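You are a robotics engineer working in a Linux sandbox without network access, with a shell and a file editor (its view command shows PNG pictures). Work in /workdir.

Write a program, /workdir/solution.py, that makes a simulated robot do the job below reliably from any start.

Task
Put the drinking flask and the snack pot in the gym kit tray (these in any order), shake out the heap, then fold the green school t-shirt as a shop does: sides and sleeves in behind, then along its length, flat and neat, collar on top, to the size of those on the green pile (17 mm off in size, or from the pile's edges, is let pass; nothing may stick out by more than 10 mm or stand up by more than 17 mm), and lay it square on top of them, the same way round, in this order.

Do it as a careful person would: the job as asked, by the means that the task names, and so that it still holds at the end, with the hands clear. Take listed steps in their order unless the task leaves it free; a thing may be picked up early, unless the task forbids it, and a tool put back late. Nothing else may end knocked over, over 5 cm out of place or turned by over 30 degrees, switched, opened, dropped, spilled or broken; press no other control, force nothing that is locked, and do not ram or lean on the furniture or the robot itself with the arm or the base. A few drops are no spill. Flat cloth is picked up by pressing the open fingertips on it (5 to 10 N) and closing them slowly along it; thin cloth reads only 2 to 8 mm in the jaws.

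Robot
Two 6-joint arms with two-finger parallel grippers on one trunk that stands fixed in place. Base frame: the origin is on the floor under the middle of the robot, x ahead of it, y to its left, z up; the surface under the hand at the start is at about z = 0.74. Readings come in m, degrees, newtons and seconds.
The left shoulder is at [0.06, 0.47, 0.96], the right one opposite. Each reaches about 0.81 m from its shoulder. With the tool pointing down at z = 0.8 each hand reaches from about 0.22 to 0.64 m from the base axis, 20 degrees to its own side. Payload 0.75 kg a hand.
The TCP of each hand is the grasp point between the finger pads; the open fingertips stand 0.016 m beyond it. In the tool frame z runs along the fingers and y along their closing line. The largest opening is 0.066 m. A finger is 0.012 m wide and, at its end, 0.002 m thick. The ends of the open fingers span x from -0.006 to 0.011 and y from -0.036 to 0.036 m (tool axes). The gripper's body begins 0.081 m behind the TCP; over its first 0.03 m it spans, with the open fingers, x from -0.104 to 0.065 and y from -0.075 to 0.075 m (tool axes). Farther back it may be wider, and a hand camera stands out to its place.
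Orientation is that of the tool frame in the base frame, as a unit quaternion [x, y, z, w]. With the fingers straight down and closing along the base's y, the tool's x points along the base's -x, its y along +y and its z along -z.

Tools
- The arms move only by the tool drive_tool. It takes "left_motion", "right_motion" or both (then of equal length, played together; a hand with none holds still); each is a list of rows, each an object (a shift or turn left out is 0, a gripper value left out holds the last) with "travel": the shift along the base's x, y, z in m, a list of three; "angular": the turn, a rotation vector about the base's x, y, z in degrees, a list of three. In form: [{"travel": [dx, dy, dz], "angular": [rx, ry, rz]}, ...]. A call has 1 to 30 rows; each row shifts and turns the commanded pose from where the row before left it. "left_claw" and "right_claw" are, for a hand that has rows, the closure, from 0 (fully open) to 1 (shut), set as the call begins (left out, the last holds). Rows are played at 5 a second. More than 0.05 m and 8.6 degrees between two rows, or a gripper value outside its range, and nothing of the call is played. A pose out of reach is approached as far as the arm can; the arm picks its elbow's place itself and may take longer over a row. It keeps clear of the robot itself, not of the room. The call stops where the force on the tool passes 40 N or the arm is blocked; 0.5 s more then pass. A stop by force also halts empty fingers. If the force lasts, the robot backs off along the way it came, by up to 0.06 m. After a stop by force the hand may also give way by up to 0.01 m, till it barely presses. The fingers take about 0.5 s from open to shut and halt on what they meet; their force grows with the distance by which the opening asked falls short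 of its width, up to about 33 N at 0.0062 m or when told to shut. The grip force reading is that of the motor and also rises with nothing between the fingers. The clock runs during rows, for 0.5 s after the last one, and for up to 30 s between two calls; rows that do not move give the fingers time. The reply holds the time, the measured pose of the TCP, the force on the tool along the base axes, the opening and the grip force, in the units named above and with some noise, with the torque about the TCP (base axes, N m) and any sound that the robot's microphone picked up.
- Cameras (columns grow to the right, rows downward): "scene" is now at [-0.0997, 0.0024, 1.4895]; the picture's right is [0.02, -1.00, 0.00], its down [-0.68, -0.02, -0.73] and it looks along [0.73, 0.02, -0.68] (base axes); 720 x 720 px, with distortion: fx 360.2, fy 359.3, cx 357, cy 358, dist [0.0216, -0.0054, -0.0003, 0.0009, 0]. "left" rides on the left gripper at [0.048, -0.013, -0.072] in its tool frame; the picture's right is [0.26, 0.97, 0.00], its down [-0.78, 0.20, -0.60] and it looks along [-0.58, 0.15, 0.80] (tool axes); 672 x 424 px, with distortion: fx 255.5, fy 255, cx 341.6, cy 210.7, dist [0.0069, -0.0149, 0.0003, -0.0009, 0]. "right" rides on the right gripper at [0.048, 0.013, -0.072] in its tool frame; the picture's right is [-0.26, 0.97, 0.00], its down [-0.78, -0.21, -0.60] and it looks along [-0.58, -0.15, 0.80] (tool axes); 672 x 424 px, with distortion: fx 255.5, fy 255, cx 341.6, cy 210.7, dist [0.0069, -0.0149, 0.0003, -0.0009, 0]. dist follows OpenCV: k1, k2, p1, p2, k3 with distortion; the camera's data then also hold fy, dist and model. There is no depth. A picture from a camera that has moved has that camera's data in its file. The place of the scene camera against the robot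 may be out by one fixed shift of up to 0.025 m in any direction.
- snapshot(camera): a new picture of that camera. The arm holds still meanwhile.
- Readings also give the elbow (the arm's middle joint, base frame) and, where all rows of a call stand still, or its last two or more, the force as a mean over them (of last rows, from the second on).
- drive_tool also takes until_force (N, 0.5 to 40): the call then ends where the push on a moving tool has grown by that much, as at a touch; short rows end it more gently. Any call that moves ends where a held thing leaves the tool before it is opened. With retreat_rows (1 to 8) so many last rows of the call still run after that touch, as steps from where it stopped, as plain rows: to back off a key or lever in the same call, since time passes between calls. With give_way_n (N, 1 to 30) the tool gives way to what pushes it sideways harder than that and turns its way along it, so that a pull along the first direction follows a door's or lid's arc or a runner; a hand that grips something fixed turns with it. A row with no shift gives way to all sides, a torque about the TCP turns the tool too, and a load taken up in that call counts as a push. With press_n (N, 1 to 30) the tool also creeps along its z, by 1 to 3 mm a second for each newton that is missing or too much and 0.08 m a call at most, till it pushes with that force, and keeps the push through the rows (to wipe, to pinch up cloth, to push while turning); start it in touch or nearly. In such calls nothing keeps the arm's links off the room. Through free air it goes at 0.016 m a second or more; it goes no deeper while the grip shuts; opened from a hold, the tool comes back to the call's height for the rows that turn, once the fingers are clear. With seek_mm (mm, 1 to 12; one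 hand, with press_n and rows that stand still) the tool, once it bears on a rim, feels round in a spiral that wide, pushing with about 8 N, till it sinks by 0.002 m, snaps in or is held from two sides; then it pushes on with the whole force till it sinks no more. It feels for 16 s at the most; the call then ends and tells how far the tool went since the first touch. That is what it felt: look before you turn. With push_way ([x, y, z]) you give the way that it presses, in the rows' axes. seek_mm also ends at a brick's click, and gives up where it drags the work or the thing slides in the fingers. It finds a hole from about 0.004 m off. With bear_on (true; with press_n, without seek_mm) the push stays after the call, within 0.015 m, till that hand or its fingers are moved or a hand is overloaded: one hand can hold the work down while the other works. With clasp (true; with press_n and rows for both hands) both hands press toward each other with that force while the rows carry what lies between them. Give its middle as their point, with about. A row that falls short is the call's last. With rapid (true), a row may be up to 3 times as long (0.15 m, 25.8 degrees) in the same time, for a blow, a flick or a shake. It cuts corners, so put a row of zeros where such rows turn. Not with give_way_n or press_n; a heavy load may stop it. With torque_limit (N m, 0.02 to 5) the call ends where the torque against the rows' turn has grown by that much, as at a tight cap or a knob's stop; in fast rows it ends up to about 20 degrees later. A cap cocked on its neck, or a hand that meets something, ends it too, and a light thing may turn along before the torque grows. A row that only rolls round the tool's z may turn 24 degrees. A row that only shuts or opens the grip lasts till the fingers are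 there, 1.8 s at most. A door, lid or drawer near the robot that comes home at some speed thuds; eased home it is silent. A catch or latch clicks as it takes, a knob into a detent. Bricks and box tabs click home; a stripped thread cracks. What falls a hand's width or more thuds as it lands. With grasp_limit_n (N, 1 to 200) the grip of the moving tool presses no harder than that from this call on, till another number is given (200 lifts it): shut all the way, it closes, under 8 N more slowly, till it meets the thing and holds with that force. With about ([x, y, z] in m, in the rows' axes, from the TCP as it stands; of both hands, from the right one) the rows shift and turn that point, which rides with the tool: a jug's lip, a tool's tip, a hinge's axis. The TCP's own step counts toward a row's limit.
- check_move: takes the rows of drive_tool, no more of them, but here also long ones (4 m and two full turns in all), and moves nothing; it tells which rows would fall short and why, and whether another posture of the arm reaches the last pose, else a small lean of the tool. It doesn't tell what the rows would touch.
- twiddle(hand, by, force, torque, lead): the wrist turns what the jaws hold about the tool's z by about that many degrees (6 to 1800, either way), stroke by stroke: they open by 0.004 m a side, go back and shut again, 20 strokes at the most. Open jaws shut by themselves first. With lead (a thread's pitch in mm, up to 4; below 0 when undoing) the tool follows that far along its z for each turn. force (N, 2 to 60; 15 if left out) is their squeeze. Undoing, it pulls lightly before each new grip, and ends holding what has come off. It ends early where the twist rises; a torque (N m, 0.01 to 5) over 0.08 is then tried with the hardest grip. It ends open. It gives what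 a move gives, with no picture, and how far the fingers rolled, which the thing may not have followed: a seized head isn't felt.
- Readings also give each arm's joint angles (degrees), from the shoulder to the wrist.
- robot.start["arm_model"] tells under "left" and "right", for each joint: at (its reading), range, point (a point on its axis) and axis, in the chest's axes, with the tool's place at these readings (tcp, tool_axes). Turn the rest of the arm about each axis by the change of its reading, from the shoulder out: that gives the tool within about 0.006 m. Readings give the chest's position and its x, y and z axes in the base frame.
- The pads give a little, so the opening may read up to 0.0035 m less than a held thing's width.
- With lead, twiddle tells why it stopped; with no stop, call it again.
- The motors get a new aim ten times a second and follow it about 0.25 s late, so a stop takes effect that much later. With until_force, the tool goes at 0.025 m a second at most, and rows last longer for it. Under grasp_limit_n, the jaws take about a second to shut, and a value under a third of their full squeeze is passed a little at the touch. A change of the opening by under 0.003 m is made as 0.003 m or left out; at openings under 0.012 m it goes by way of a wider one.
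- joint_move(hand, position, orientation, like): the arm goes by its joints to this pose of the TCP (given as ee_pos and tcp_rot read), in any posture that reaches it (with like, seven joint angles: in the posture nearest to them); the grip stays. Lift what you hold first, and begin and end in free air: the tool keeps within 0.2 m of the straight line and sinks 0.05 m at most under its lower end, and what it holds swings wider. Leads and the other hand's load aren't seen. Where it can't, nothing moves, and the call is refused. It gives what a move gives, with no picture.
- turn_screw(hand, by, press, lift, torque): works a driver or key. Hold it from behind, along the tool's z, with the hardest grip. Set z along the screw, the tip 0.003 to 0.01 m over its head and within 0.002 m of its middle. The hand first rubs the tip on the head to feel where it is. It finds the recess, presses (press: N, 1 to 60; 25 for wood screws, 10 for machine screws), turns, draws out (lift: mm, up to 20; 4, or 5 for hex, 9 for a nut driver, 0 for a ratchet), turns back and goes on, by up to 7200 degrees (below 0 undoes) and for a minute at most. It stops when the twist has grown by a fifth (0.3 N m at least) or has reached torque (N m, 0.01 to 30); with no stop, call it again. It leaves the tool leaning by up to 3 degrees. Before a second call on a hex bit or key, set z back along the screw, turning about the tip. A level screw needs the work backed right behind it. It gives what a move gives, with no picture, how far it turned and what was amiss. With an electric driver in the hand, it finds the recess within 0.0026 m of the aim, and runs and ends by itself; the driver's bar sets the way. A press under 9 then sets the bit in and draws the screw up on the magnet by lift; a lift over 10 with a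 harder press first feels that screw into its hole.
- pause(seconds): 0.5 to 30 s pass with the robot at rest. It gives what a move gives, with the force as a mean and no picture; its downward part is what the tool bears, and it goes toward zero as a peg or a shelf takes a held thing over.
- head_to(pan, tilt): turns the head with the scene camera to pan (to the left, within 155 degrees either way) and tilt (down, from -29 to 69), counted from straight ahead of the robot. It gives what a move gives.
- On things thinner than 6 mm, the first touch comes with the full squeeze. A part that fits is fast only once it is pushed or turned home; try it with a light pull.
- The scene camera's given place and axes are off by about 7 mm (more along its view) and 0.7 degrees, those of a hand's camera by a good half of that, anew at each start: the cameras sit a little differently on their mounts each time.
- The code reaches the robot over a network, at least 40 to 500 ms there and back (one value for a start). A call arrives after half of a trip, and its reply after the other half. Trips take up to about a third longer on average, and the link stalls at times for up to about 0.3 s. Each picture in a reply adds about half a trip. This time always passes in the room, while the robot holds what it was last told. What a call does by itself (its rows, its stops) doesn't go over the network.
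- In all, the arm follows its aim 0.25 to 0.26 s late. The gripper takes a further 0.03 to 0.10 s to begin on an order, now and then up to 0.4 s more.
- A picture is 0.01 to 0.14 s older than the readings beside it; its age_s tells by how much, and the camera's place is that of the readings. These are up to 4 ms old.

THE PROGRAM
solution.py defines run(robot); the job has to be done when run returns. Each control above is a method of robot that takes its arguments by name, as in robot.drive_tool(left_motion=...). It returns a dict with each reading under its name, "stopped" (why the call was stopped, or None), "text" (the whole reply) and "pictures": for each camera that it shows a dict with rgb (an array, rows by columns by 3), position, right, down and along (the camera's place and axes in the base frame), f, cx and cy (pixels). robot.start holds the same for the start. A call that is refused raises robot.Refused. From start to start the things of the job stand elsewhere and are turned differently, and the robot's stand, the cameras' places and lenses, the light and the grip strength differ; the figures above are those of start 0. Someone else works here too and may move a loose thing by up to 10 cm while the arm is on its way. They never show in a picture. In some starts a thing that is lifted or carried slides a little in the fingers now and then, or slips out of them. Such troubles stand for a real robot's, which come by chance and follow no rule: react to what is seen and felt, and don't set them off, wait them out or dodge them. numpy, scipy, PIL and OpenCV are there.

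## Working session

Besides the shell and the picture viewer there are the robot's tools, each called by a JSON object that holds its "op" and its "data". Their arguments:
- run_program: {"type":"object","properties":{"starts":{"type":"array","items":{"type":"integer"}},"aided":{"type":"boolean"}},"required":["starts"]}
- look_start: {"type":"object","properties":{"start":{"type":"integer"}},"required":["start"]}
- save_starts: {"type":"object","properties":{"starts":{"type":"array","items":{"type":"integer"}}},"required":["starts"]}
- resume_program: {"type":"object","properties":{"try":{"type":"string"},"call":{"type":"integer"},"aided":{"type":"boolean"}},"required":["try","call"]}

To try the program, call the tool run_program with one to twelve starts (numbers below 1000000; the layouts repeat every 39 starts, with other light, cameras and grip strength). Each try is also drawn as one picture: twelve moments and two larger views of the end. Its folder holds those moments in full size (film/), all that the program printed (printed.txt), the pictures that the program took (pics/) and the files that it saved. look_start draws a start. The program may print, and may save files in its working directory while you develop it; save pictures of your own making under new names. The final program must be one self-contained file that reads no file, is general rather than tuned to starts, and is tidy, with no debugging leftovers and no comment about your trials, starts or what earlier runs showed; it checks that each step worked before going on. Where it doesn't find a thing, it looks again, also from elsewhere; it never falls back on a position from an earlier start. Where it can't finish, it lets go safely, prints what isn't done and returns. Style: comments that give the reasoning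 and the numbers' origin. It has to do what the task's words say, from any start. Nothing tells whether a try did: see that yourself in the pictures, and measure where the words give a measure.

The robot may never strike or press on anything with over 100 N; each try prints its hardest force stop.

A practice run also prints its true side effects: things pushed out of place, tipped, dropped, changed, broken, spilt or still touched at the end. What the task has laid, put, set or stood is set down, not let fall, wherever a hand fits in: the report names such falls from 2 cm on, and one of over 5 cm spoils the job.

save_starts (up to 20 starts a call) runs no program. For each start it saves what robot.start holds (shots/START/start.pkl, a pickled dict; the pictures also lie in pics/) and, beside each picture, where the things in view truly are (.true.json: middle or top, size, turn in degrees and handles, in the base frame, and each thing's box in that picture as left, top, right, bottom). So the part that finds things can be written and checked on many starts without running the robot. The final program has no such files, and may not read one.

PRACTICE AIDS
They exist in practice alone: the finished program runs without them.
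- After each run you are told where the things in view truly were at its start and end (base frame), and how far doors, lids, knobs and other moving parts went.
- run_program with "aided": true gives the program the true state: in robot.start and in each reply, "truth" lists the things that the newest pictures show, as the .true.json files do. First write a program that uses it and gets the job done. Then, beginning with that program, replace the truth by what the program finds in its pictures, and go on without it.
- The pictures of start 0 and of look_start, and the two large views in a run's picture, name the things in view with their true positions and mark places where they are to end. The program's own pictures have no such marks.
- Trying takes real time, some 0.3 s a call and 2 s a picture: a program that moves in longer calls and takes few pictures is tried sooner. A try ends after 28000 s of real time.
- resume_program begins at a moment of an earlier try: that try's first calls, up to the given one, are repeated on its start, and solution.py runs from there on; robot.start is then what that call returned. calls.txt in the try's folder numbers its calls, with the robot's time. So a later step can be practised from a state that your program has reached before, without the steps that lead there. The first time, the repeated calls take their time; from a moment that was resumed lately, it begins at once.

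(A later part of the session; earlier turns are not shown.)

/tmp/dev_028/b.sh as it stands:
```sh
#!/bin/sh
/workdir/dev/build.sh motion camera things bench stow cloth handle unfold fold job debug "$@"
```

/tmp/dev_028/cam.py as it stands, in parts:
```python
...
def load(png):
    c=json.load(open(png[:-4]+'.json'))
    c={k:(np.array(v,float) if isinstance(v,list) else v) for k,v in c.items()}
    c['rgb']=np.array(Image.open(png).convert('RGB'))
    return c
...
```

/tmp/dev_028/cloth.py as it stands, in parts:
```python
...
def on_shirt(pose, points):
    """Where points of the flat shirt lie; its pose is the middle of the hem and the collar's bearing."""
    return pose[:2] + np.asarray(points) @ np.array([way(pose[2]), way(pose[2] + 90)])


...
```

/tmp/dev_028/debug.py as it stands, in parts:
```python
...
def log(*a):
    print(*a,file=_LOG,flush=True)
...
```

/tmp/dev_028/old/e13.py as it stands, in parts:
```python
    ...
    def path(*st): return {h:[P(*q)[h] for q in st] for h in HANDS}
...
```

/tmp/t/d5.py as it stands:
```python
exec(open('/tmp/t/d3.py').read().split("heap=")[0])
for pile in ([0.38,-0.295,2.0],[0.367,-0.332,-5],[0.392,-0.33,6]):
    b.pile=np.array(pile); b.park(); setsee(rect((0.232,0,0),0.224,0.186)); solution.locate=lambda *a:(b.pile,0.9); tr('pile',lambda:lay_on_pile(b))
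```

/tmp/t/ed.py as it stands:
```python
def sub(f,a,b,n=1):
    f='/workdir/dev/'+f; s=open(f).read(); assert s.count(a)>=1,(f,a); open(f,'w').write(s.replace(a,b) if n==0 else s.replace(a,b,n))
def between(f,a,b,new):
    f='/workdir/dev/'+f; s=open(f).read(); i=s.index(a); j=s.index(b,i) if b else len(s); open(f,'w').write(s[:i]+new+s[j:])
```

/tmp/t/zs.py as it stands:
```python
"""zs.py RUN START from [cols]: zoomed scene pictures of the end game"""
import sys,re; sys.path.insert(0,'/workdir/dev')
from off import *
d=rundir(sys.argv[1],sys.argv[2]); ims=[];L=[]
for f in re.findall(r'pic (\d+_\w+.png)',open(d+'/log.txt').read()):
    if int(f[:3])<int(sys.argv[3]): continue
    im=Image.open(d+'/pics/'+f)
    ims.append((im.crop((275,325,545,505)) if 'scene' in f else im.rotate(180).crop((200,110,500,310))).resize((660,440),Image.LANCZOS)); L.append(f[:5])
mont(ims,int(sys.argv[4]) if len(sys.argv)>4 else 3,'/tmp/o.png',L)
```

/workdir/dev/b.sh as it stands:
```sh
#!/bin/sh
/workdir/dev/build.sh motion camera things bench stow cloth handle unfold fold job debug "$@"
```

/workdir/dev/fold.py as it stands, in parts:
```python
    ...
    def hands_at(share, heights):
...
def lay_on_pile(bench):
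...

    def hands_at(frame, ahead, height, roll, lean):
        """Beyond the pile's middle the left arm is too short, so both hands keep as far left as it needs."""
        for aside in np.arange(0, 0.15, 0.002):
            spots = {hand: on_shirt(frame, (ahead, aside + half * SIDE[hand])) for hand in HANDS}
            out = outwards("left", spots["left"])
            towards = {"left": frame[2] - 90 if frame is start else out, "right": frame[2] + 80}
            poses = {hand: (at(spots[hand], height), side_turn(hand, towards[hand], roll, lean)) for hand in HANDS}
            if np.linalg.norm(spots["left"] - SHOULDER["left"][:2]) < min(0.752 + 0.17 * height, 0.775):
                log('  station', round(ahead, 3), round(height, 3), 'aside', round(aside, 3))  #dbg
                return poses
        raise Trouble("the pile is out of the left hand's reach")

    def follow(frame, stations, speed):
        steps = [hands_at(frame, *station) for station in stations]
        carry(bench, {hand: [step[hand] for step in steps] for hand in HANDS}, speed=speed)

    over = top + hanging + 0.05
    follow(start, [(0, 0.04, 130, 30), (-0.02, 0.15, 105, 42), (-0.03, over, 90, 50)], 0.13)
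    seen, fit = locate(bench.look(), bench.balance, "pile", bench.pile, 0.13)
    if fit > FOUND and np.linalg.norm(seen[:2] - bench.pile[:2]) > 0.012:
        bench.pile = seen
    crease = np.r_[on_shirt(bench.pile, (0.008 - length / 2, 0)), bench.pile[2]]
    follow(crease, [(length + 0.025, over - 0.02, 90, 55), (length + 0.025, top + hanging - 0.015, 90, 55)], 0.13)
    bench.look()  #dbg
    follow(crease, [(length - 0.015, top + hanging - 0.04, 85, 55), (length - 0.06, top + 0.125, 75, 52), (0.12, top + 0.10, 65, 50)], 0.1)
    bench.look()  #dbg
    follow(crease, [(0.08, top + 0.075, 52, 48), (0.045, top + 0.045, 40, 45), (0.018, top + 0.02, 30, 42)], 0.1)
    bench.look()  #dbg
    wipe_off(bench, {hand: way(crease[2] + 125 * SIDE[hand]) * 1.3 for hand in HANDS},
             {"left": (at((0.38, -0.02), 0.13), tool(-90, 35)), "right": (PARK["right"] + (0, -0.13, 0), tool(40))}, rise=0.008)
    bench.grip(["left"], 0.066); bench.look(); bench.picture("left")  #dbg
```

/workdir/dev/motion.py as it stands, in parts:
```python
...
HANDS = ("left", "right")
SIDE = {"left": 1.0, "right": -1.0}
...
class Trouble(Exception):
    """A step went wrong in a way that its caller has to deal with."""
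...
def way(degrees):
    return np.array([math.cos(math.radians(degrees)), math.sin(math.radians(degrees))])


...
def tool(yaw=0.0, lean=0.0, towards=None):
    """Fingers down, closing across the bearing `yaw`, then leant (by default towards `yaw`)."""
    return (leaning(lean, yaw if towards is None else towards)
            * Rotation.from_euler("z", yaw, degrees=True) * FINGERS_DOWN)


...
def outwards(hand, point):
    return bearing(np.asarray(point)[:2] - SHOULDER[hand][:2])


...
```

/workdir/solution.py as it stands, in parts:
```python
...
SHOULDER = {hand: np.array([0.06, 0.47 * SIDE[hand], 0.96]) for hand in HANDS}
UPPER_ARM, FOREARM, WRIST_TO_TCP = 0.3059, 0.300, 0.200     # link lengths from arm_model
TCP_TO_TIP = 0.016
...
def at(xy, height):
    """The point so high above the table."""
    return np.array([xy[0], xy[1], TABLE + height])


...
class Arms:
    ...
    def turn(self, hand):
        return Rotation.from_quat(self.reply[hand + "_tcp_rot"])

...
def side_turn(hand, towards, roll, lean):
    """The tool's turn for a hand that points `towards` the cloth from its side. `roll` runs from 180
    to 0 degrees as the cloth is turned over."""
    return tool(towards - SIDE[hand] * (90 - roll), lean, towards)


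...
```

```bash
cd /workdir; cat > /tmp/t/rr.py <<'EOF'
import sys; sys.path.insert(0,'/workdir')
from solution import *
import pickle
m=pickle.load(open('shots/0/start.pkl','rb'))['arm_model']['right']
print([(j['range']) for j in m['joints']] if 'joints' in m else m)
def ik(hand,tip,turn):
    axes = turn.as_matrix()
    wrist = tip - axes[:, 2] * (WRIST_TO_TCP + TCP_TO_TIP) - SHOULDER[hand]
    span = np.linalg.norm(wrist)
    rise = math.atan2(math.hypot(wrist[0], wrist[1]), wrist[2])
    upper = rise - math.acos((UPPER_ARM ** 2 + span ** 2 - FOREARM ** 2) / (2 * UPPER_ARM * span))
    fore = rise + math.acos((FOREARM ** 2 + span ** 2 - UPPER_ARM ** 2) / (2 * FOREARM * span))
    forearm = Rotation.from_euler("ZY", [math.atan2(wrist[1], wrist[0]), fore])
    return round(span,3),np.round([math.degrees(math.atan2(wrist[1], wrist[0])),math.degrees(upper),math.degrees(fore-upper),*(forearm.inv() * turn).as_euler("ZYZ", degrees=True)])
for p in [(0.275,-0.41),(0.30,-0.375)]:
  for tw in (90,70,50):
    for lean in (20,30,45):
        print(p,tw,lean,[ik('right',at(p,0.068),side_turn('right',tw,roll,lean)) for roll in (45,20)])
EOF
python3 /tmp/t/rr.py
```

```text
{'at': [10.49, 3.96, 0.0, 90.49, -0.09, 86.4, 10.39], 'range': [[-175.0, 175.0], [-104.0, 70.0], [0.0, 0.0], [2.0, 178.0], [-175.0, 175.0], [-105.0, 126.0], [-175.0, 175.0]], 'point': [[0.06, -0.47, -0.0481], [0.06, -0.47, 0.0], [0.06, -0.47, 0.0], [0.1388, -0.4554, 0.2952], [0.3349, -0.4191, 0.2796], [0.4329, -0.401, 0.2719], [0.4314, -0.4014, 0.1672]], 'axis': [[0.0, 0.0, 1.0], [-0.182, 0.9833, 0.0], [0.0, 0.0, 0.0], [-0.182, 0.9833, 0.0], [0.9803, 0.1815, -0.0776], [-0.1821, 0.9833, -0.0015], [-0.0143, -0.0042, -0.9999]], 'slides': [False, False, False, False, False, False, False], 'tcp': [0.4301, -0.4018,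 0.0722], 'tool_axes': [[-0.9999, -0.001, 0.0135], [-0.0011, 1.0, -0.0042], [-0.0135, -0.0042, -0.9999]]}
(0.275, -0.41) 90 20 [(np.float64(0.221), array([  -4.,   10.,  137.,   33.,   39., -165.])), (np.float64(0.221), array([ -4.,  10., 137.,  33.,  39., 170.]))]
(0.275, -0.41) 90 30 [(np.float64(0.223), array([-13.,  14., 137.,  43.,  45., 177.])), (np.float64(0.223), array([-13.,  14., 137.,  43.,  45., 152.]))]
(0.275, -0.41) 90 45 [(np.float64(0.234), array([-23.,  24., 135.,  51.,  56., 159.])), (np.float64(0.234), array([-23.,  24., 135.,  51.,  56., 134.]))]
(0.275, -0.41) 70 20 [(np.float64(0.197), array([  -3.,    6.,  142.,   38.,   32., -150.])), (np.float64(0.197), array([  -3.,    6.,  142.,   38.,   32., -175.]))]
(0.275, -0.41) 70 30 [(np.float64(0.186), array([ -13.,    9.,  144.,   56.,   37., -176.])), (np.float64(0.186), array([-13.,   9., 144.,  56.,  37., 159.]))]
(0.275, -0.41) 70 45 [(np.float64(0.183), array([-27.,  19., 145.,  68.,  49., 156.])), (np.float64(0.183), array([-27.,  19., 145.,  68.,  49., 131.]))]
(0.275, -0.41) 50 20 [(np.float64(0.175), array([   1.,    2.,  146.,   40.,   24., -130.])), (np.float64(0.175), array([   1.,    2.,  146.,   40.,   24., -155.]))]
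(0.275, -0.41) 50 30 [(np.float64(0.151), array([  -9.,    3.,  151.,   72.,   27., -170.])), (np.float64(0.151), array([ -9.,   3., 151.,  72.,  27., 165.]))]
(0.275, -0.41) 50 45 [(np.float64(0.13), array([-26.,  15., 155.,  94.,  43., 149.])), (np.float64(0.13), array([-26.,  15., 155.,  94.,  43., 124.]))]
(0.3, -0.375) 90 20 [(np.float64(0.246), array([   5.,   13.,  132.,   34.,   38., -157.])), (np.float64(0.246), array([  5.,  13., 132.,  34.,  38., 178.]))]
(0.3, -0.375) 90 30 [(np.float64(0.243), array([  -3.,   17.,  133.,   47.,   43., -177.])), (np.float64(0.243), array([ -3.,  17., 133.,  47.,  43., 158.]))]
(0.3, -0.375) 90 45 [(np.float64(0.247), array([-14.,  25., 132.,  58.,  54., 163.])), (np.float64(0.247), array([-14.,  25., 132.,  58.,  54., 138.]))]
(0.3, -0.375) 70 20 [(np.float64(0.222), array([   7.,   10.,  137.,   38.,   30., -141.])), (np.float64(0.222), array([   7.,   10.,  137.,   38.,   30., -166.]))]
(0.3, -0.375) 70 30 [(np.float64(0.206), array([  -2.,   12.,  140.,   60.,   33., -170.])), (np.float64(0.206), array([ -2.,  12., 140.,  60.,  33., 165.]))]
(0.3, -0.375) 70 45 [(np.float64(0.194), array([-14.,  20., 143.,  78.,  46., 159.])), (np.float64(0.194), array([-14.,  20., 143.,  78.,  46., 134.]))]
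(0.3, -0.375) 50 20 [(np.float64(0.203), array([  11.,    7.,  141.,   37.,   21., -118.])), (np.float64(0.203), array([  11.,    7.,  141.,   37.,   21., -143.]))]
(0.3, -0.375) 50 30 [(np.float64(0.175), array([   4.,    7.,  147.,   78.,   22., -164.])), (np.float64(0.175), array([  4.,   7., 147.,  78.,  22., 171.]))]
(0.3, -0.375) 50 45 [(np.float64(0.144), array([ -9.,  16., 153., 110.,  40., 151.])), (np.float64(0.144), array([ -9.,  16., 153., 110.,  40., 126.]))]
```

```bash
cd /workdir/dev; python3 - <<'EOF'
exec(open('/tmp/t/ed.py').read())
between('fold.py','    def hands_at(frame, ahead, height, roll, lean):','    def follow(frame','''    def hands_at(frame, ahead, height, roll):
        """Beyond the pile's middle the left arm is too short, so both hands keep as far left as it needs."""
        for aside in np.arange(0, 0.15, 0.002):
            left, right = (on_shirt(frame, (ahead, aside + half * SIDE[hand])) for hand in HANDS)
            if np.linalg.norm(left - SHOULDER["left"][:2]) < min(0.752 + 0.17 * height, 0.775):
                log('  station', round(ahead, 3), round(height, 3), 'aside', round(aside, 3))  #dbg
                # So near its own shoulder, the right wrist cannot roll as far.
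                return {"left": (at(left, height), side_turn("left", outwards("left", left), roll, 35 + 60 * height)),
                        "right": (at(right, height), tool(frame[2] + 180 - max(roll, 55), 6 + 100 * height, frame[2] + 70))}
        raise Trouble("the pile is out of the left hand's reach")

''')
sub('fold.py','[(0, 0.04, 130, 30), (-0.02, 0.15, 105, 42), (-0.03, over, 90, 50)]','[(0, 0.06, 125), (-0.02, 0.16, 100), (-0.03, over, 85)]')
sub('fold.py','[(length + 0.025, over - 0.02, 90, 55), (length + 0.025, top + hanging - 0.015, 90, 55)]','[(length + 0.025, over - 0.02, 85), (length + 0.025, top + hanging - 0.015, 85)]')
sub('fold.py','[(length - 0.015, top + hanging - 0.04, 85, 55), (length - 0.06, top + 0.125, 75, 52), (0.12, top + 0.10, 65, 50)]','[(length - 0.015, top + hanging - 0.04, 80), (length - 0.06, top + 0.125, 70), (0.12, top + 0.10, 60)]')
sub('fold.py','[(0.08, top + 0.075, 52, 48), (0.045, top + 0.045, 40, 45), (0.018, top + 0.02, 30, 42)]','[(0.08, top + 0.075, 48), (0.045, top + 0.045, 36), (0.018, top + 0.02, 25)]')
sub('fold.py','way(crease[2] + 125 * SIDE[hand]) * 1.3 for hand in HANDS}','way(crease[2] + 125 * SIDE[hand]) for hand in HANDS}')
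EOF
./b.sh e1; cd /workdir; python3 /tmp/t/d5.py 2>&1 | cut -c1-190| tail -70; grep -n "def log" -A2 /tmp/t/dry.py; cat /tmp/t/dry.py | head -60
```

```text
ok pile
ok pile
ok pile
import sys; sys.path[:0]=['/workdir/dev','/workdir']; sys.dont_write_bytecode=True
import solution,fake,cam,pickle
from solution import *
solution._LOG=open('/tmp/t/dry.log','w')
def cal(s): s.balance=table_grey(s.look()); s.hand_balance=table_grey(View(s.picture('right')))
solution.Bench.calibrate=cal
F=fake.Fake(); b=Bench(F); b.calibrate(); b.park()
def synth(poly):
    c=Cloth.__new__(Cloth); m=np.zeros(PLAN.shape[:2],np.uint8); cv2.fillPoly(m,[np.round(to_plan(poly))[:,::-1].astype(np.int32)],1)
    c.mask=m>0; c.points=PLAN[c.mask]; c.middle=c.points.mean(0); c.area=c.mask.sum()*CELL**2
    c.outside=(ndimage.distance_transform_edt(~c.mask)-ndimage.distance_transform_edt(c.mask))*CELL
    o=max(cv2.findContours(m,cv2.RETR_EXTERNAL,cv2.CHAIN_APPROX_NONE)[0],key=len); c.outline=resampled(from_plan(o[:,0,::-1]),CELL); return c
def S(poly): return lambda h=0: synth(poly)
```

```bash
cd /workdir; tail -42 /tmp/t/dry.log | cut -c1-150
```

```text
  pic ?
  station 0.08 0.123 aside 0.0
  station 0.045 0.093 aside 0.0
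  station 0.018 0.068 aside 0.0
[   0| 56.6] lay_on_pile  L [ 0.293 -0.236  0.814] e=[0 0 6] l=46 F=[0 0 1] w=3.0 R [ 0.277 -0.414  0.814] e=[0 0 6] l=13 F=[0 0 0] w=3.0 
  pic ?
[   0| 58.0] grip         L [ 0.293 -0.236  0.813] e=[0 0 6] l=46 F=[0 0 1] w=16.0 R [ 0.277 -0.414  0.813] e=[0 0 6] l=13 F=[0 0 0] w=16.0 
[   0| 61.4] wipe_off     L [ 0.38  -0.02   0.876] e=[0 0 6] l=35 F=[0 0 1] w=16.0 R [ 0.33  -0.55   0.966] e=[0 0 6] l=0 F=[0 0 0] w=16.0 
[   0| 63.0] grip         L [ 0.38  -0.02   0.876] e=[0 0 6] l=35 F=[0 0 1] w=66.0 
  pic ?
  pic ?
[   0| 66.4] park         L [0.33  0.4   0.966] e=[0 0 6] l=0 F=[0 0 1] w=66.0 R [ 0.33  -0.42   0.966] e=[0 0 6] l=0 F=[0 0 0] w=66.0 
PACKET [0.449, 0.0, 180.0] 0.217 [0.186 0.186 0.186 0.186 0.186 0.186 0.186]
[   0| 69.6] pinch        L [0.439 0.083 0.776] e=[0 0 6] l=0 F=[0 0 1] w=50.0 R [ 0.439 -0.083  0.776] e=[0 0 6] l=0 F=[0 0 0] w=50.0 
[   0| 71.0] pinch        L [0.439 0.083 0.748] e=[0 0 6] l=0 F=[0 0 1] w=50.0 R [ 0.439 -0.083  0.748] e=[0 0 6] l=0 F=[0 0 0] w=50.0 
[   0| 72.8] press        L [0.439 0.083 0.748] e=[0 0 6] l=0 F=[0 0 1] w=50.0 R [ 0.439 -0.083  0.748] e=[0 0 6] l=0 F=[0 0 0] w=50.0 
[   0| 74.8] grip         L [0.439 0.083 0.748] e=[0 0 6] l=0 F=[0 0 1] w=3.0 R [ 0.439 -0.083  0.748] e=[0 0 6] l=0 F=[0 0 0] w=3.0 
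  pic ?
  station 0 0.06 aside 0.0
  station -0.02 0.16 aside 0.0
  station -0.03 0.29 aside 0.0
[   0| 79.0] lay_on_pile  L [0.409 0.089 1.036] e=[0 0 6] l=52 F=[0 0 1] w=3.0 R [ 0.409 -0.089  1.036] e=[0 0 6] l=35 F=[0 0 0] w=3.0 
  pic ?
  station 0.242 0.27 aside 0.072
  station 0.242 0.225 aside 0.072
[   0| 82.8] lay_on_pile  L [ 0.516 -0.155  0.971] e=[0 0 6] l=64 F=[0 0 1] w=3.0 R [ 0.535 -0.332  0.971] e=[0 0 6] l=29 F=[0 0 0] w=3.0 
  pic ?
  station 0.202 0.2 aside 0.05
  station 0.157 0.173 aside 0.028
  station 0.12 0.148 aside 0.014
[   0| 85.4] lay_on_pile  L [ 0.401 -0.225  0.894] e=[0 0 6] l=60 F=[0 0 1] w=3.0 R [ 0.419 -0.403  0.894] e=[0 0 6] l=21 F=[0 0 0] w=3.0 
  pic ?
  station 0.08 0.123 aside 0.004
  station 0.045 0.093 aside 0.0
  station 0.018 0.068 aside 0.0
[   0| 87.8] lay_on_pile  L [ 0.301 -0.25   0.814] e=[0 0 6] l=53 F=[0 0 1] w=3.0 R [ 0.319 -0.427  0.814] e=[0 0 6] l=13 F=[0 0 0] w=3.0 
  pic ?
[   0| 89.2] grip         L [ 0.301 -0.25   0.813] e=[0 0 6] l=53 F=[0 0 1] w=16.0 R [ 0.319 -0.427  0.813] e=[0 0 6] l=13 F=[0 0 0] w=16.0 
[   0| 93.0] wipe_off     L [ 0.38  -0.02   0.876] e=[0 0 6] l=35 F=[0 0 1] w=16.0 R [ 0.33  -0.55   0.966] e=[0 0 6] l=0 F=[0 0 0] w=16.0 
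[   0| 94.6] grip         L [ 0.38  -0.02   0.876] e=[0 0 6] l=35 F=[0 0 1] w=66.0 
  pic ?
  pic ?
```

{"op": "resume_program", "data": {"try": "028_start46", "call": 101, "aided": true}}

```text
start 46: the program ran to its end; ended at 220 s after 28 calls; force stops 0; side effects: none; picture: runs/035_start46/film.png
truly, at the start (base frame, m): drinking flask middle [0.66, -0.222, 0.797], turned -91.0 degrees; gym tray top [0.615, -0.348, 0.75], turned -91.0 degrees; snack pot middle [0.572, -0.22, 0.762], turned -91.0 degrees; green school t-shirt middle [0.46, 0.163, 0.774], its own corners (two of the hem, then the upper outer ends) [[0.467, 0.207, 0.741], [0.487, 0.157, 0.742], [0.469, 0.047, 0.741], [0.402, 0.203, 0.741]], the middle of its top edge [0.459, 0.133, 0.796], 18% lying open; folded green t-shirt middle [0.378, -0.295, 0.777], turned -90.0 degrees; folded green t-shirt middle [0.388, -0.293, 0.756], turned -93.0 degrees; pile board middle [0.478, -0.293, 0.743], turned -91.0 degrees; gym kit tray middle [0.615, -0.348, 0.761], turned -91.0 degrees
truly, at the end (base frame, m): drinking flask middle [0.649, -0.321, 0.801], turned -91.0 degrees; gym tray top [0.614, -0.348, 0.75], turned -91.0 degrees; snack pot middle [0.596, -0.353, 0.766], turned -88.0 degrees; green school t-shirt middle [0.362, -0.277, 0.796], its own corners (two of the hem, then the upper outer ends) [[0.452, -0.189, 0.766], [0.425, -0.387, 0.788], [0.435, -0.265, 0.792], [0.403, -0.308, 0.793]], the middle of its top edge [0.479, -0.26, 0.789], 34% lying open; folded green t-shirt middle [0.378, -0.296, 0.777], turned -90.0 degrees; folded green t-shirt middle [0.388, -0.293, 0.756], turned -93.0 degrees; pile board middle [0.478, -0.293, 0.743], turned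 -91.0 degrees; gym kit tray middle [0.614, -0.348, 0.761], turned -91.0 degrees
```

```bash
cd /workdir; cut -c1-200 runs/035_start46/log.txt | tail -38; python3 /tmp/t/zs.py 035 46 139
```

```text
[  86|189.5] fold_length  L [0.294 0.09  0.767] e=[3 3 7] l=34 F=[ 2 -1  3] w=2.7 R [ 0.288 -0.073  0.76 ] e=[-1  0  0] l=34 F=[2 1 3] w=2.7
  pic 136_scene.png [[0.26, 0.054, 0.766], [0.264, -0.044, 0.758], [0.342, 0.053, 0.751], [0.342, -0.039, 0.756]] [0.255, 0.011, 0.742] open 0.28 top 0.786
[  98|190.8] grip         L [0.292 0.09  0.762] e=[1 3 3] l=33 F=[0 2 5] w=15.6 R [ 0.287 -0.073  0.76 ] e=[-1  0  1] l=34 F=[1 2 2] w=15.6
[ 109|193.6] wipe_off     L [0.339 0.193 0.872] e=[-1  3  2] l=15 F=[-6  4 -1] w=15.6 R [ 0.333 -0.194  0.863] e=[-7 -4 -7] l=15 F=[-3 -1 -4] w=15.6
  pic 139_scene.png [[0.256, 0.063, 0.752], [0.262, -0.047, 0.747], [0.343, 0.053, 0.751], [0.342, -0.039, 0.755]] [0.255, 0.011, 0.742] open 0.28 top 0.781
PACKET [0.461, 0.01, 179.256] 0.222 [0.202 0.204 0.204 0.202 0.202 0.198 0.194]
[ 114|196.4] pinch        L [0.454 0.103 0.772] e=[2 2 2] l=1 F=[-3  2  4] w=49.6 R [ 0.448 -0.085  0.771] e=[-2 -4  1] l=1 F=[1 1 3] w=49.6
[ 124|197.6] pinch        L [0.455 0.102 0.752] e=[6 3 6] l=1 F=[0 1 6] w=49.6 R [ 0.448 -0.084  0.747] e=[-3 -7  0] l=1 F=[-9 -9  8] w=49.6
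[ 142|199.1] press        L [0.456 0.102 0.748] e=[6 3 3] l=1 F=[-6  6 10] w=50.0 R [ 0.45  -0.084  0.746] e=[-2 -6 -1] l=1 F=[-10 -11  12] w=50.0
[ 166|200.9] grip         L [0.457 0.1   0.748] e=[7 1 5] l=2 F=[-5  5  9] w=4.8 R [ 0.451 -0.082  0.746] e=[-1 -4  6] l=1 F=[-5 -6  9] w=2.7
  pic 144_scene.png [[0.274, 0.063, 0.75], [0.281, -0.057, 0.747], [0.356, 0.05, 0.751], [0.361, -0.042, 0.755]] [0.269, 0.004, 0.742] open 0.29 top 0.782
  station 0 0.06 aside 0.0
  station -0.02 0.16 aside 0.0
  station -0.03 0.295 aside 0.0
[ 211|205.1] lay_on_pile  L [0.423 0.104 1.02 ] e=[ -2  -3 -15] l=51 F=[ 1 -4 -8] w=4.1 R [ 0.415 -0.081  1.02 ] e=[ -8   7 -15] l=34 F=[ 2  5 -6] w=2.4
  pic 146_scene.png [[0.412, 0.103, 0.836], [0.393, -0.096, 0.834], [0.438, 0.036, 0.869], [0.421, -0.018, 0.892]] [0.447, 0.032, 0.818] open 0.09 top 1.044
  locate pile [ 0.37  -0.285 -0.02 ] q=0.62 err [-8. 11.]
  station 0.247 0.275 aside 0.032
  station 0.247 0.23 aside 0.032
[ 246|209.0] lay_on_pile  L [ 0.51  -0.161  0.962] e=[-5 -5 -8] l=64 F=[-8  9  1] w=4.1 R [ 0.51  -0.346  0.976] e=[-4  5  6] l=30 F=[0 0 3] w=2.4
  pic 148_scene.png [[0.504, -0.172, 0.778], [0.486, -0.373, 0.792], [0.521, -0.246, 0.811], [0.505, -0.286, 0.842]] [0.529, -0.242, 0.769] open 0.11 top 0.99
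  station 0.207 0.205 aside 0.004
  station 0.162 0.173 aside 0.0
  station 0.12 0.148 aside 0.0
[ 273|211.5] lay_on_pile  L [ 0.383 -0.19   0.88 ] e=[-5 -2 -8] l=44 F=[-9 15  0] w=4.1 R [ 0.383 -0.379  0.89 ] e=[-5  3  2] l=21 F=[ 9  2 -2] w=2.0
  pic 150_scene.png [[0.481, -0.185, 0.748], [0.484, -0.372, 0.781], [0.492, -0.259, 0.787], [0.465, -0.303, 0.799]] [0.517, -0.255, 0.749] open 0.23 top 0.905
  station 0.08 0.123 aside 0.0
  station 0.045 0.093 aside 0.0
  station 0.018 0.068 aside 0.0
[ 306|213.9] lay_on_pile  L [ 0.286 -0.187  0.797] e=[  1   2 -11] l=37 F=[  5 -16   0] w=4.1 R [ 0.284 -0.379  0.814] e=[-2  3  6] l=13 F=[4 4 1] w=2.0
  pic 152_scene.png [[0.453, -0.19, 0.769], [0.43, -0.387, 0.789], [0.436, -0.266, 0.793], [0.403, -0.31, 0.793]] [0.481, -0.262, 0.789] open 0.33 top 0.83
[ 326|215.2] grip         L [ 0.287 -0.181  0.788] e=[  2   7 -19] l=36 F=[  5 -13  -2] w=16.0 R [ 0.283 -0.381  0.813] e=[-2  1  6] l=13 F=[ 3  2 -3] w=16.3
[ 343|218.6] wipe_off     L [ 0.383 -0.015  0.853] e=[  3   5 -17] l=34 F=[ 10 -11  -6] w=16.0 R [ 0.327 -0.547  0.964] e=[-3  3  4] l=1 F=[-6  3 -3] w=16.3
[ 345|219.9] grip         L [ 0.382 -0.016  0.854] e=[  2   4 -16] l=34 F=[ 1 -4 -5] w=66.0
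  pic 156_scene.png [[0.452, -0.189, 0.766], [0.425, -0.387, 0.788], [0.435, -0.265, 0.792], [0.403, -0.308, 0.793]] [0.479, -0.26, 0.789] open 0.34 top 0.828
  pic 157_left.png
END shirt [0.362, -0.277, 0.796] [[0.27, -0.18, 0.8], [0.268, -0.364, 0.801], [0.47, -0.39, 0.793], [0.457, -0.164, 0.78]] 0.828
END pile [([0.378, -0.296, 0.777], -90.0), ([0.388, -0.293, 0.756], -93.0)]
```

View /tmp/o.png

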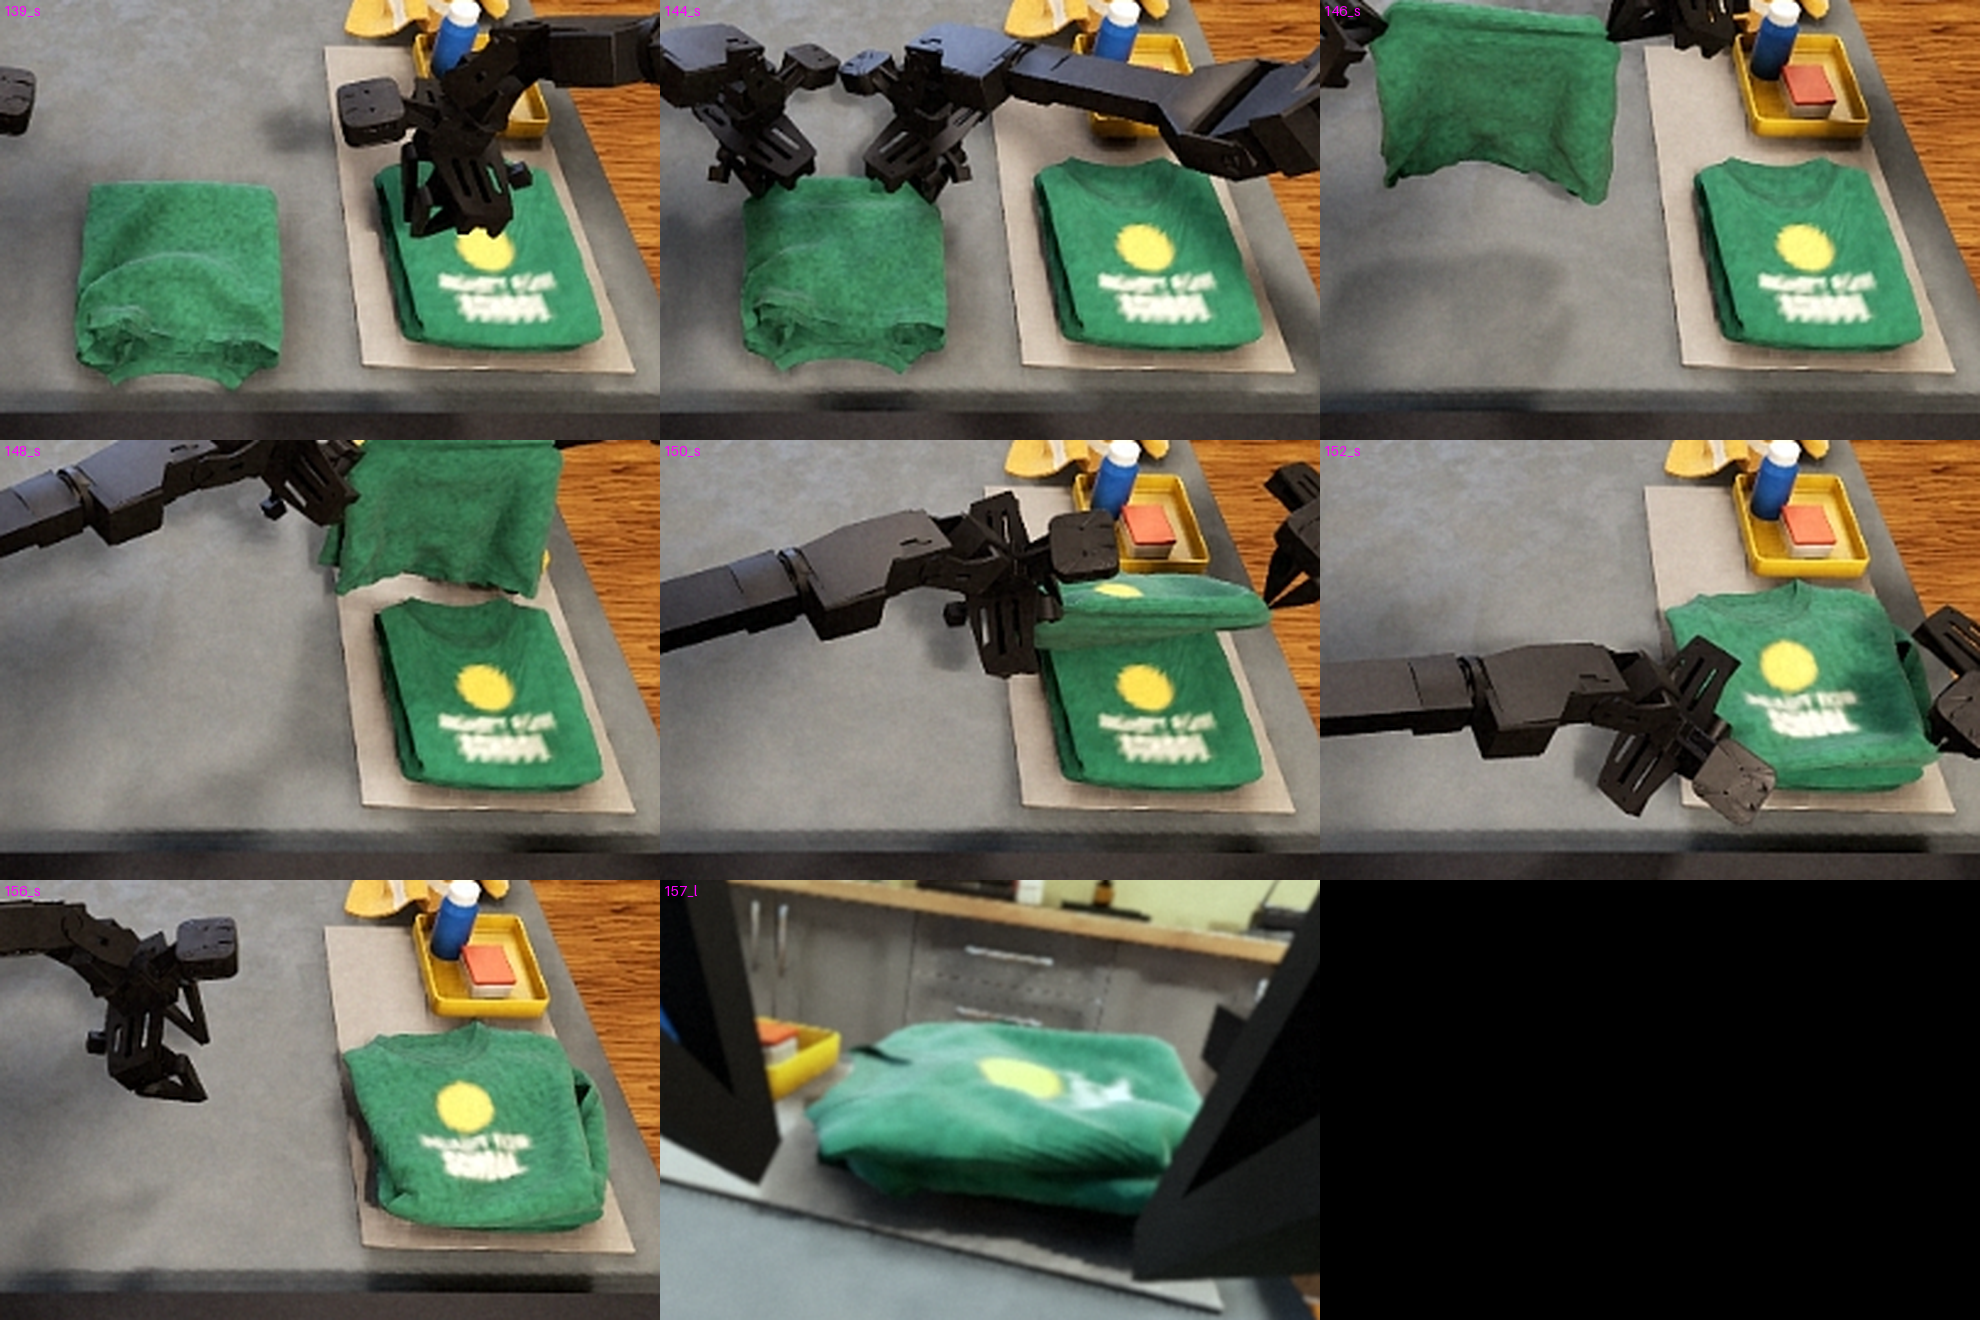

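```bash
cd /workdir; cp dev/fold.py /tmp/fold_035.py; cut -c1-200 runs/028_start46/log.txt | tail -32; python3 /tmp/t/zs.py 028 46 136; sed -n '/^HELD_FROM/,$p' /tmp/dev_028/fold.py
```

```text
[1518|193.5] wipe_off     L [0.341 0.191 0.867] e=[ 1  1 -3] l=13 F=[ 8 -8 -3] w=16.3 R [ 0.334 -0.191  0.865] e=[-6 -1 -5] l=14 F=[ 8  7 -2] w=16.0
  pic 134_scene.png [[0.287, 0.05, 0.754], [0.28, -0.056, 0.759], [0.329, 0.053, 0.751], [0.325, -0.038, 0.753]] [0.239, 0.014, 0.742] open 0.3 top 0.795
PACKET [ 0.223  0.014 -1.503] 0.249 [0.201 0.203 0.202 0.196 0.192 0.184 0.187]
[1524|196.1] pinch        L [0.297 0.087 0.782] e=[2 1 4] l=10 F=[ 1 -1  4] w=59.8 R [ 0.288 -0.06   0.782] e=[-3 -2  4] l=11 F=[1 1 4] w=59.5
[1530|197.3] pinch        L [0.295 0.086 0.757] e=[3 2 5] l=10 F=[ 1 -2  4] w=59.8 R [ 0.288 -0.06   0.755] e=[-5 -3  2] l=11 F=[0 0 3] w=59.5
[1544|198.9] press        L [0.295 0.086 0.745] e=[ 3  2 -6] l=10 F=[ 0  2 17] w=60.2 R [ 0.288 -0.06   0.746] e=[-5 -2 -7] l=11 F=[-3 -6 15] w=60.5
[1554|199.8] grip         L [0.296 0.089 0.743] e=[0 0 0] l=10 F=[ 0 -3  0] w=4.8 R [ 0.291 -0.065  0.743] e=[0 0 0] l=11 F=[3 5 1] w=5.8 stopped in row 2 (right hand): the force on the tool passed it
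  pic 139_left.png
  pic 140_right.png
  pic 141_scene.png [[0.292, 0.077, 0.744], [0.285, -0.071, 0.762], [0.324, 0.05, 0.75], [0.322, -0.037, 0.755]] [0.241, 0.01, 0.742] open 0.3 top 0.794
[1602|203.7] lay_on_pile  L [0.366 0.089 0.999] e=[  0   1 -14] l=48 F=[ 1 -2 -7] w=4.4 R [ 0.359 -0.065  1.   ] e=[ -2   1 -12] l=48 F=[ 1  4 -6] w=5.4
  pic 143_scene.png [[0.368, 0.079, 0.994], [0.356, -0.077, 1.014], [0.372, 0.021, 0.916], [0.384, 0.005, 0.908]] [0.319, 0.008, 0.994] open 0.1 top 1.039
  locate pile [ 0.37  -0.285 -0.048] q=0.62 err [-8. 11.]
EASE 0.0 [58] pile [ 0.37  -0.285 -0.049] half 0.077
[1637|206.9] lay_on_pile  L [ 0.256 -0.206  1.004] e=[ 0  2 -8] l=53 F=[-5 16 -3] w=4.4 R [ 0.258 -0.361  1.019] e=[2 1 6] l=55 F=[6 0 0] w=5.4
  pic 145_scene.png [[0.255, -0.219, 1.009], [0.254, -0.372, 1.032], [0.262, -0.276, 0.929], [0.275, -0.292, 0.92]] [0.213, -0.293, 1.003] open 0.11 top 1.06
[1668|209.8] lay_on_pile  L [ 0.379 -0.205  0.894] e=[ 1  3 -6] l=56 F=[-9 18  2] w=4.4 R [ 0.374 -0.362  0.904] e=[-3  1  4] l=58 F=[-7  1  2] w=5.1
  pic 147_scene.png [[0.379, -0.217, 0.897], [0.373, -0.373, 0.918], [0.343, -0.277, 0.823], [0.339, -0.293, 0.809]] [0.351, -0.29, 0.917] open 0.21 top 0.945
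[1699|212.1] lay_on_pile  L [ 0.424 -0.202  0.813] e=[ 0  6 -9] l=56 F=[-11  19   5] w=4.4 R [ 0.418 -0.362  0.825] e=[-5  0  3] l=58 F=[-6  0  3] w=5.1
  pic 149_scene.png [[0.423, -0.213, 0.814], [0.418, -0.373, 0.838], [0.357, -0.277, 0.797], [0.345, -0.293, 0.792]] [0.459, -0.284, 0.8] open 0.29 top 0.845
  pic 150_left.png
  pic 151_right.png
[1722|213.6] grip         L [ 0.426 -0.203  0.813] e=[ 2  6 -7] l=56 F=[-11  20   4] w=28.6
[1737|215.4] lay_on_pile  L [ 0.401 -0.158  0.87 ] e=[  1   6 -22] l=52 F=[ 11 -17  -4] w=28.6
  pic 154_scene.png [[0.427, -0.205, 0.798], [0.418, -0.373, 0.838], [0.356, -0.277, 0.797], [0.344, -0.293, 0.792]] [0.46, -0.288, 0.789] open 0.29 top 0.845
[1746|216.3] lay_on_pile  R [ 0.419 -0.362  0.825] e=[-4  0  3] l=58 F=[-5  1  3] w=5.1
[1755|217.5] grip         R [ 0.42  -0.362  0.824] e=[-3  0  4] l=58 F=[-5  0  3] w=27.9
[1768|219.2] lay_on_pile  R [ 0.422 -0.412  0.886] e=[-2  1 -6] l=58 F=[ 0  1 -6] w=27.9
  pic 158_scene.png [[0.427, -0.205, 0.798], [0.438, -0.396, 0.797], [0.356, -0.277, 0.797], [0.344, -0.293, 0.792]] [0.461, -0.288, 0.789] open 0.31 top 0.825
[1773|221.9] lay_on_pile  L [ 0.381 -0.017  0.846] e=[  1   3 -14] l=33 F=[ 10 -10  -6] w=66.0 R [ 0.333 -0.551  0.964] e=[ 3 -1  4] l=1 F=[ 9 -3  0] w=66.0
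  pic 160_scene.png [[0.427, -0.205, 0.798], [0.438, -0.396, 0.797], [0.356, -0.277, 0.797], [0.344, -0.293, 0.792]] [0.461, -0.288, 0.789] open 0.31 top 0.825
  pic 161_left.png
HELD_FROM_END, HELD_IN = 0.070, 0.020       # the side grips: from the collar's end, and in from the edge


def take_packet(bench):
    """The hands take the face-down packet by its sides, where they get both hem and shoulders."""
    cloth = see_shirt(bench, 0.012)
    pose, length, widths = cloth.oblong(180)
    pose = from_other_end(pose, length)
    log('PACKET', np.round(pose, 3), round(length, 3), np.round(widths, 3))  #dbg
    if abs(length - PACKET_LONG) > 0.03 or np.abs(widths - PACKET_WIDE).max() > 0.03:
        raise Trouble("the length is not folded neatly")
    sides = dict(zip(("right", "left"), cloth.sides(pose, [HELD_FROM_END])[0]))
    poses = {hand: (on_shirt(pose, (HELD_FROM_END, sides[hand] - HELD_IN * SIDE[hand])), side_turn(hand, pose[2], 0, 12))
             for hand in HANDS}
    if len(pinch(bench, poses, 0.06, floor=0.008)) < 2:
        raise Trouble("the fingers get no hold of the folded shirt")
    bench.picture("left"); bench.picture("right"); bench.look()  #dbg
    return pose, length


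def lay_on_pile(bench):
    """Lifted by its open end, the packet hangs with its flaps locked in. Its crease is set on the
    pile's near edge and the collar laid down away from the robot, which turns it face up."""
    pose, length = take_packet(bench)
    hanging, half = length - HELD_FROM_END, bench.span() / 2
    start = np.r_[(bench.spot("left") + bench.spot("right")) / 2, pose[2]]

    def hands_at(frame, ahead, height, roll, lean):
        spots = {hand: on_shirt(frame, (ahead, half * SIDE[hand])) for hand in HANDS}
        # The left arm is nearly at its full length over the pile, and must point the way it reaches.
        towards = {"right": None, "left": outwards("left", spots["left"]) if frame is not start else None}
        return {hand: (at(spots[hand], height), side_turn(hand, frame[2], roll, lean, towards[hand])) for hand in HANDS}

    def follow(steps, speed):
        carry(bench, {hand: [step[hand] for step in steps] for hand in HANDS}, speed=speed)

    over = PILE_TALL + BOARD + hanging + 0.045
    follow([hands_at(start, 0.01, 0.06, 25, 30), hands_at(start, 0.07, 0.14, 60, 45), hands_at(start, 0.07, over, 90, 50)], 0.13)
    seen, fit = locate(bench.look(), bench.balance, "pile", bench.pile, 0.13)
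    if fit > FOUND and np.linalg.norm(seen[:2] - bench.pile[:2]) > 0.012:
        bench.pile = seen
    crease = np.r_[on_shirt(bench.pile, (-length / 2, 0)), bench.pile[2]]

    def arc(frame, angle, slack=0.0, lean=58):
        ahead, rise = way(angle) * (hanging - 0.01 - slack)
        return hands_at(frame, 0.01 + ahead, PILE_TALL + BOARD + 0.01 + rise, 180 - angle, lean)

    # Where the left hand falls short, the packet is laid a little askew and let go a little higher.
    for ease in np.arange(0, 5, 0.1):
        askew, angle = crease + (0, 0.004 * min(ease, 1), 3 * ease), 8 + 8 * min(ease, 1)
        leans = [lean for lean in range(52, 68) if reachable("left", *arc(askew, angle, 0, lean)["left"])]
        if leans:
            break
    else:
        raise Trouble("the pile is out of the left hand's reach")
    log('EASE', round(ease, 1), leans, 'pile', np.round(bench.pile, 3), 'half', round(half, 3))  #dbg
    follow([hands_at(askew, 0.01, over, 90, 55)], 0.14)
    bench.look()  #dbg
    follow([arc(askew, 90, 0.012), arc(askew, 65, 0.012), arc(askew, 40, 0.010)], 0.1)
    bench.look()  #dbg
    follow([arc(askew, angle + 8, 0.005, leans[-1]), arc(askew, angle, 0, leans[-1])], 0.07)
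    bench.look(); bench.picture("left"); bench.picture("right")  #dbg
    for hand in HANDS:
        if hand == "right":
            carry(bench, {hand: [arc(crease, 8)[hand]]}, speed=0.04)
        let_go(bench, [hand], 0.028)
        back = bench.aim[hand][0] - bench.turn(hand).apply(UP) * (0.06, 0.06, 0.04)
        bench.go({hand: [(back, None), (back + UP * 0.05, None)]}, speed=0.12)
        bench.look()  #dbg
    bench.go({"left": [(at((0.38, -0.02), 0.12), tool(-90, 35))], "right": [(PARK["right"] + (0, -0.13, 0), tool(0))]}, claw=0)
    bench.look(); bench.picture("left")  #dbg
```

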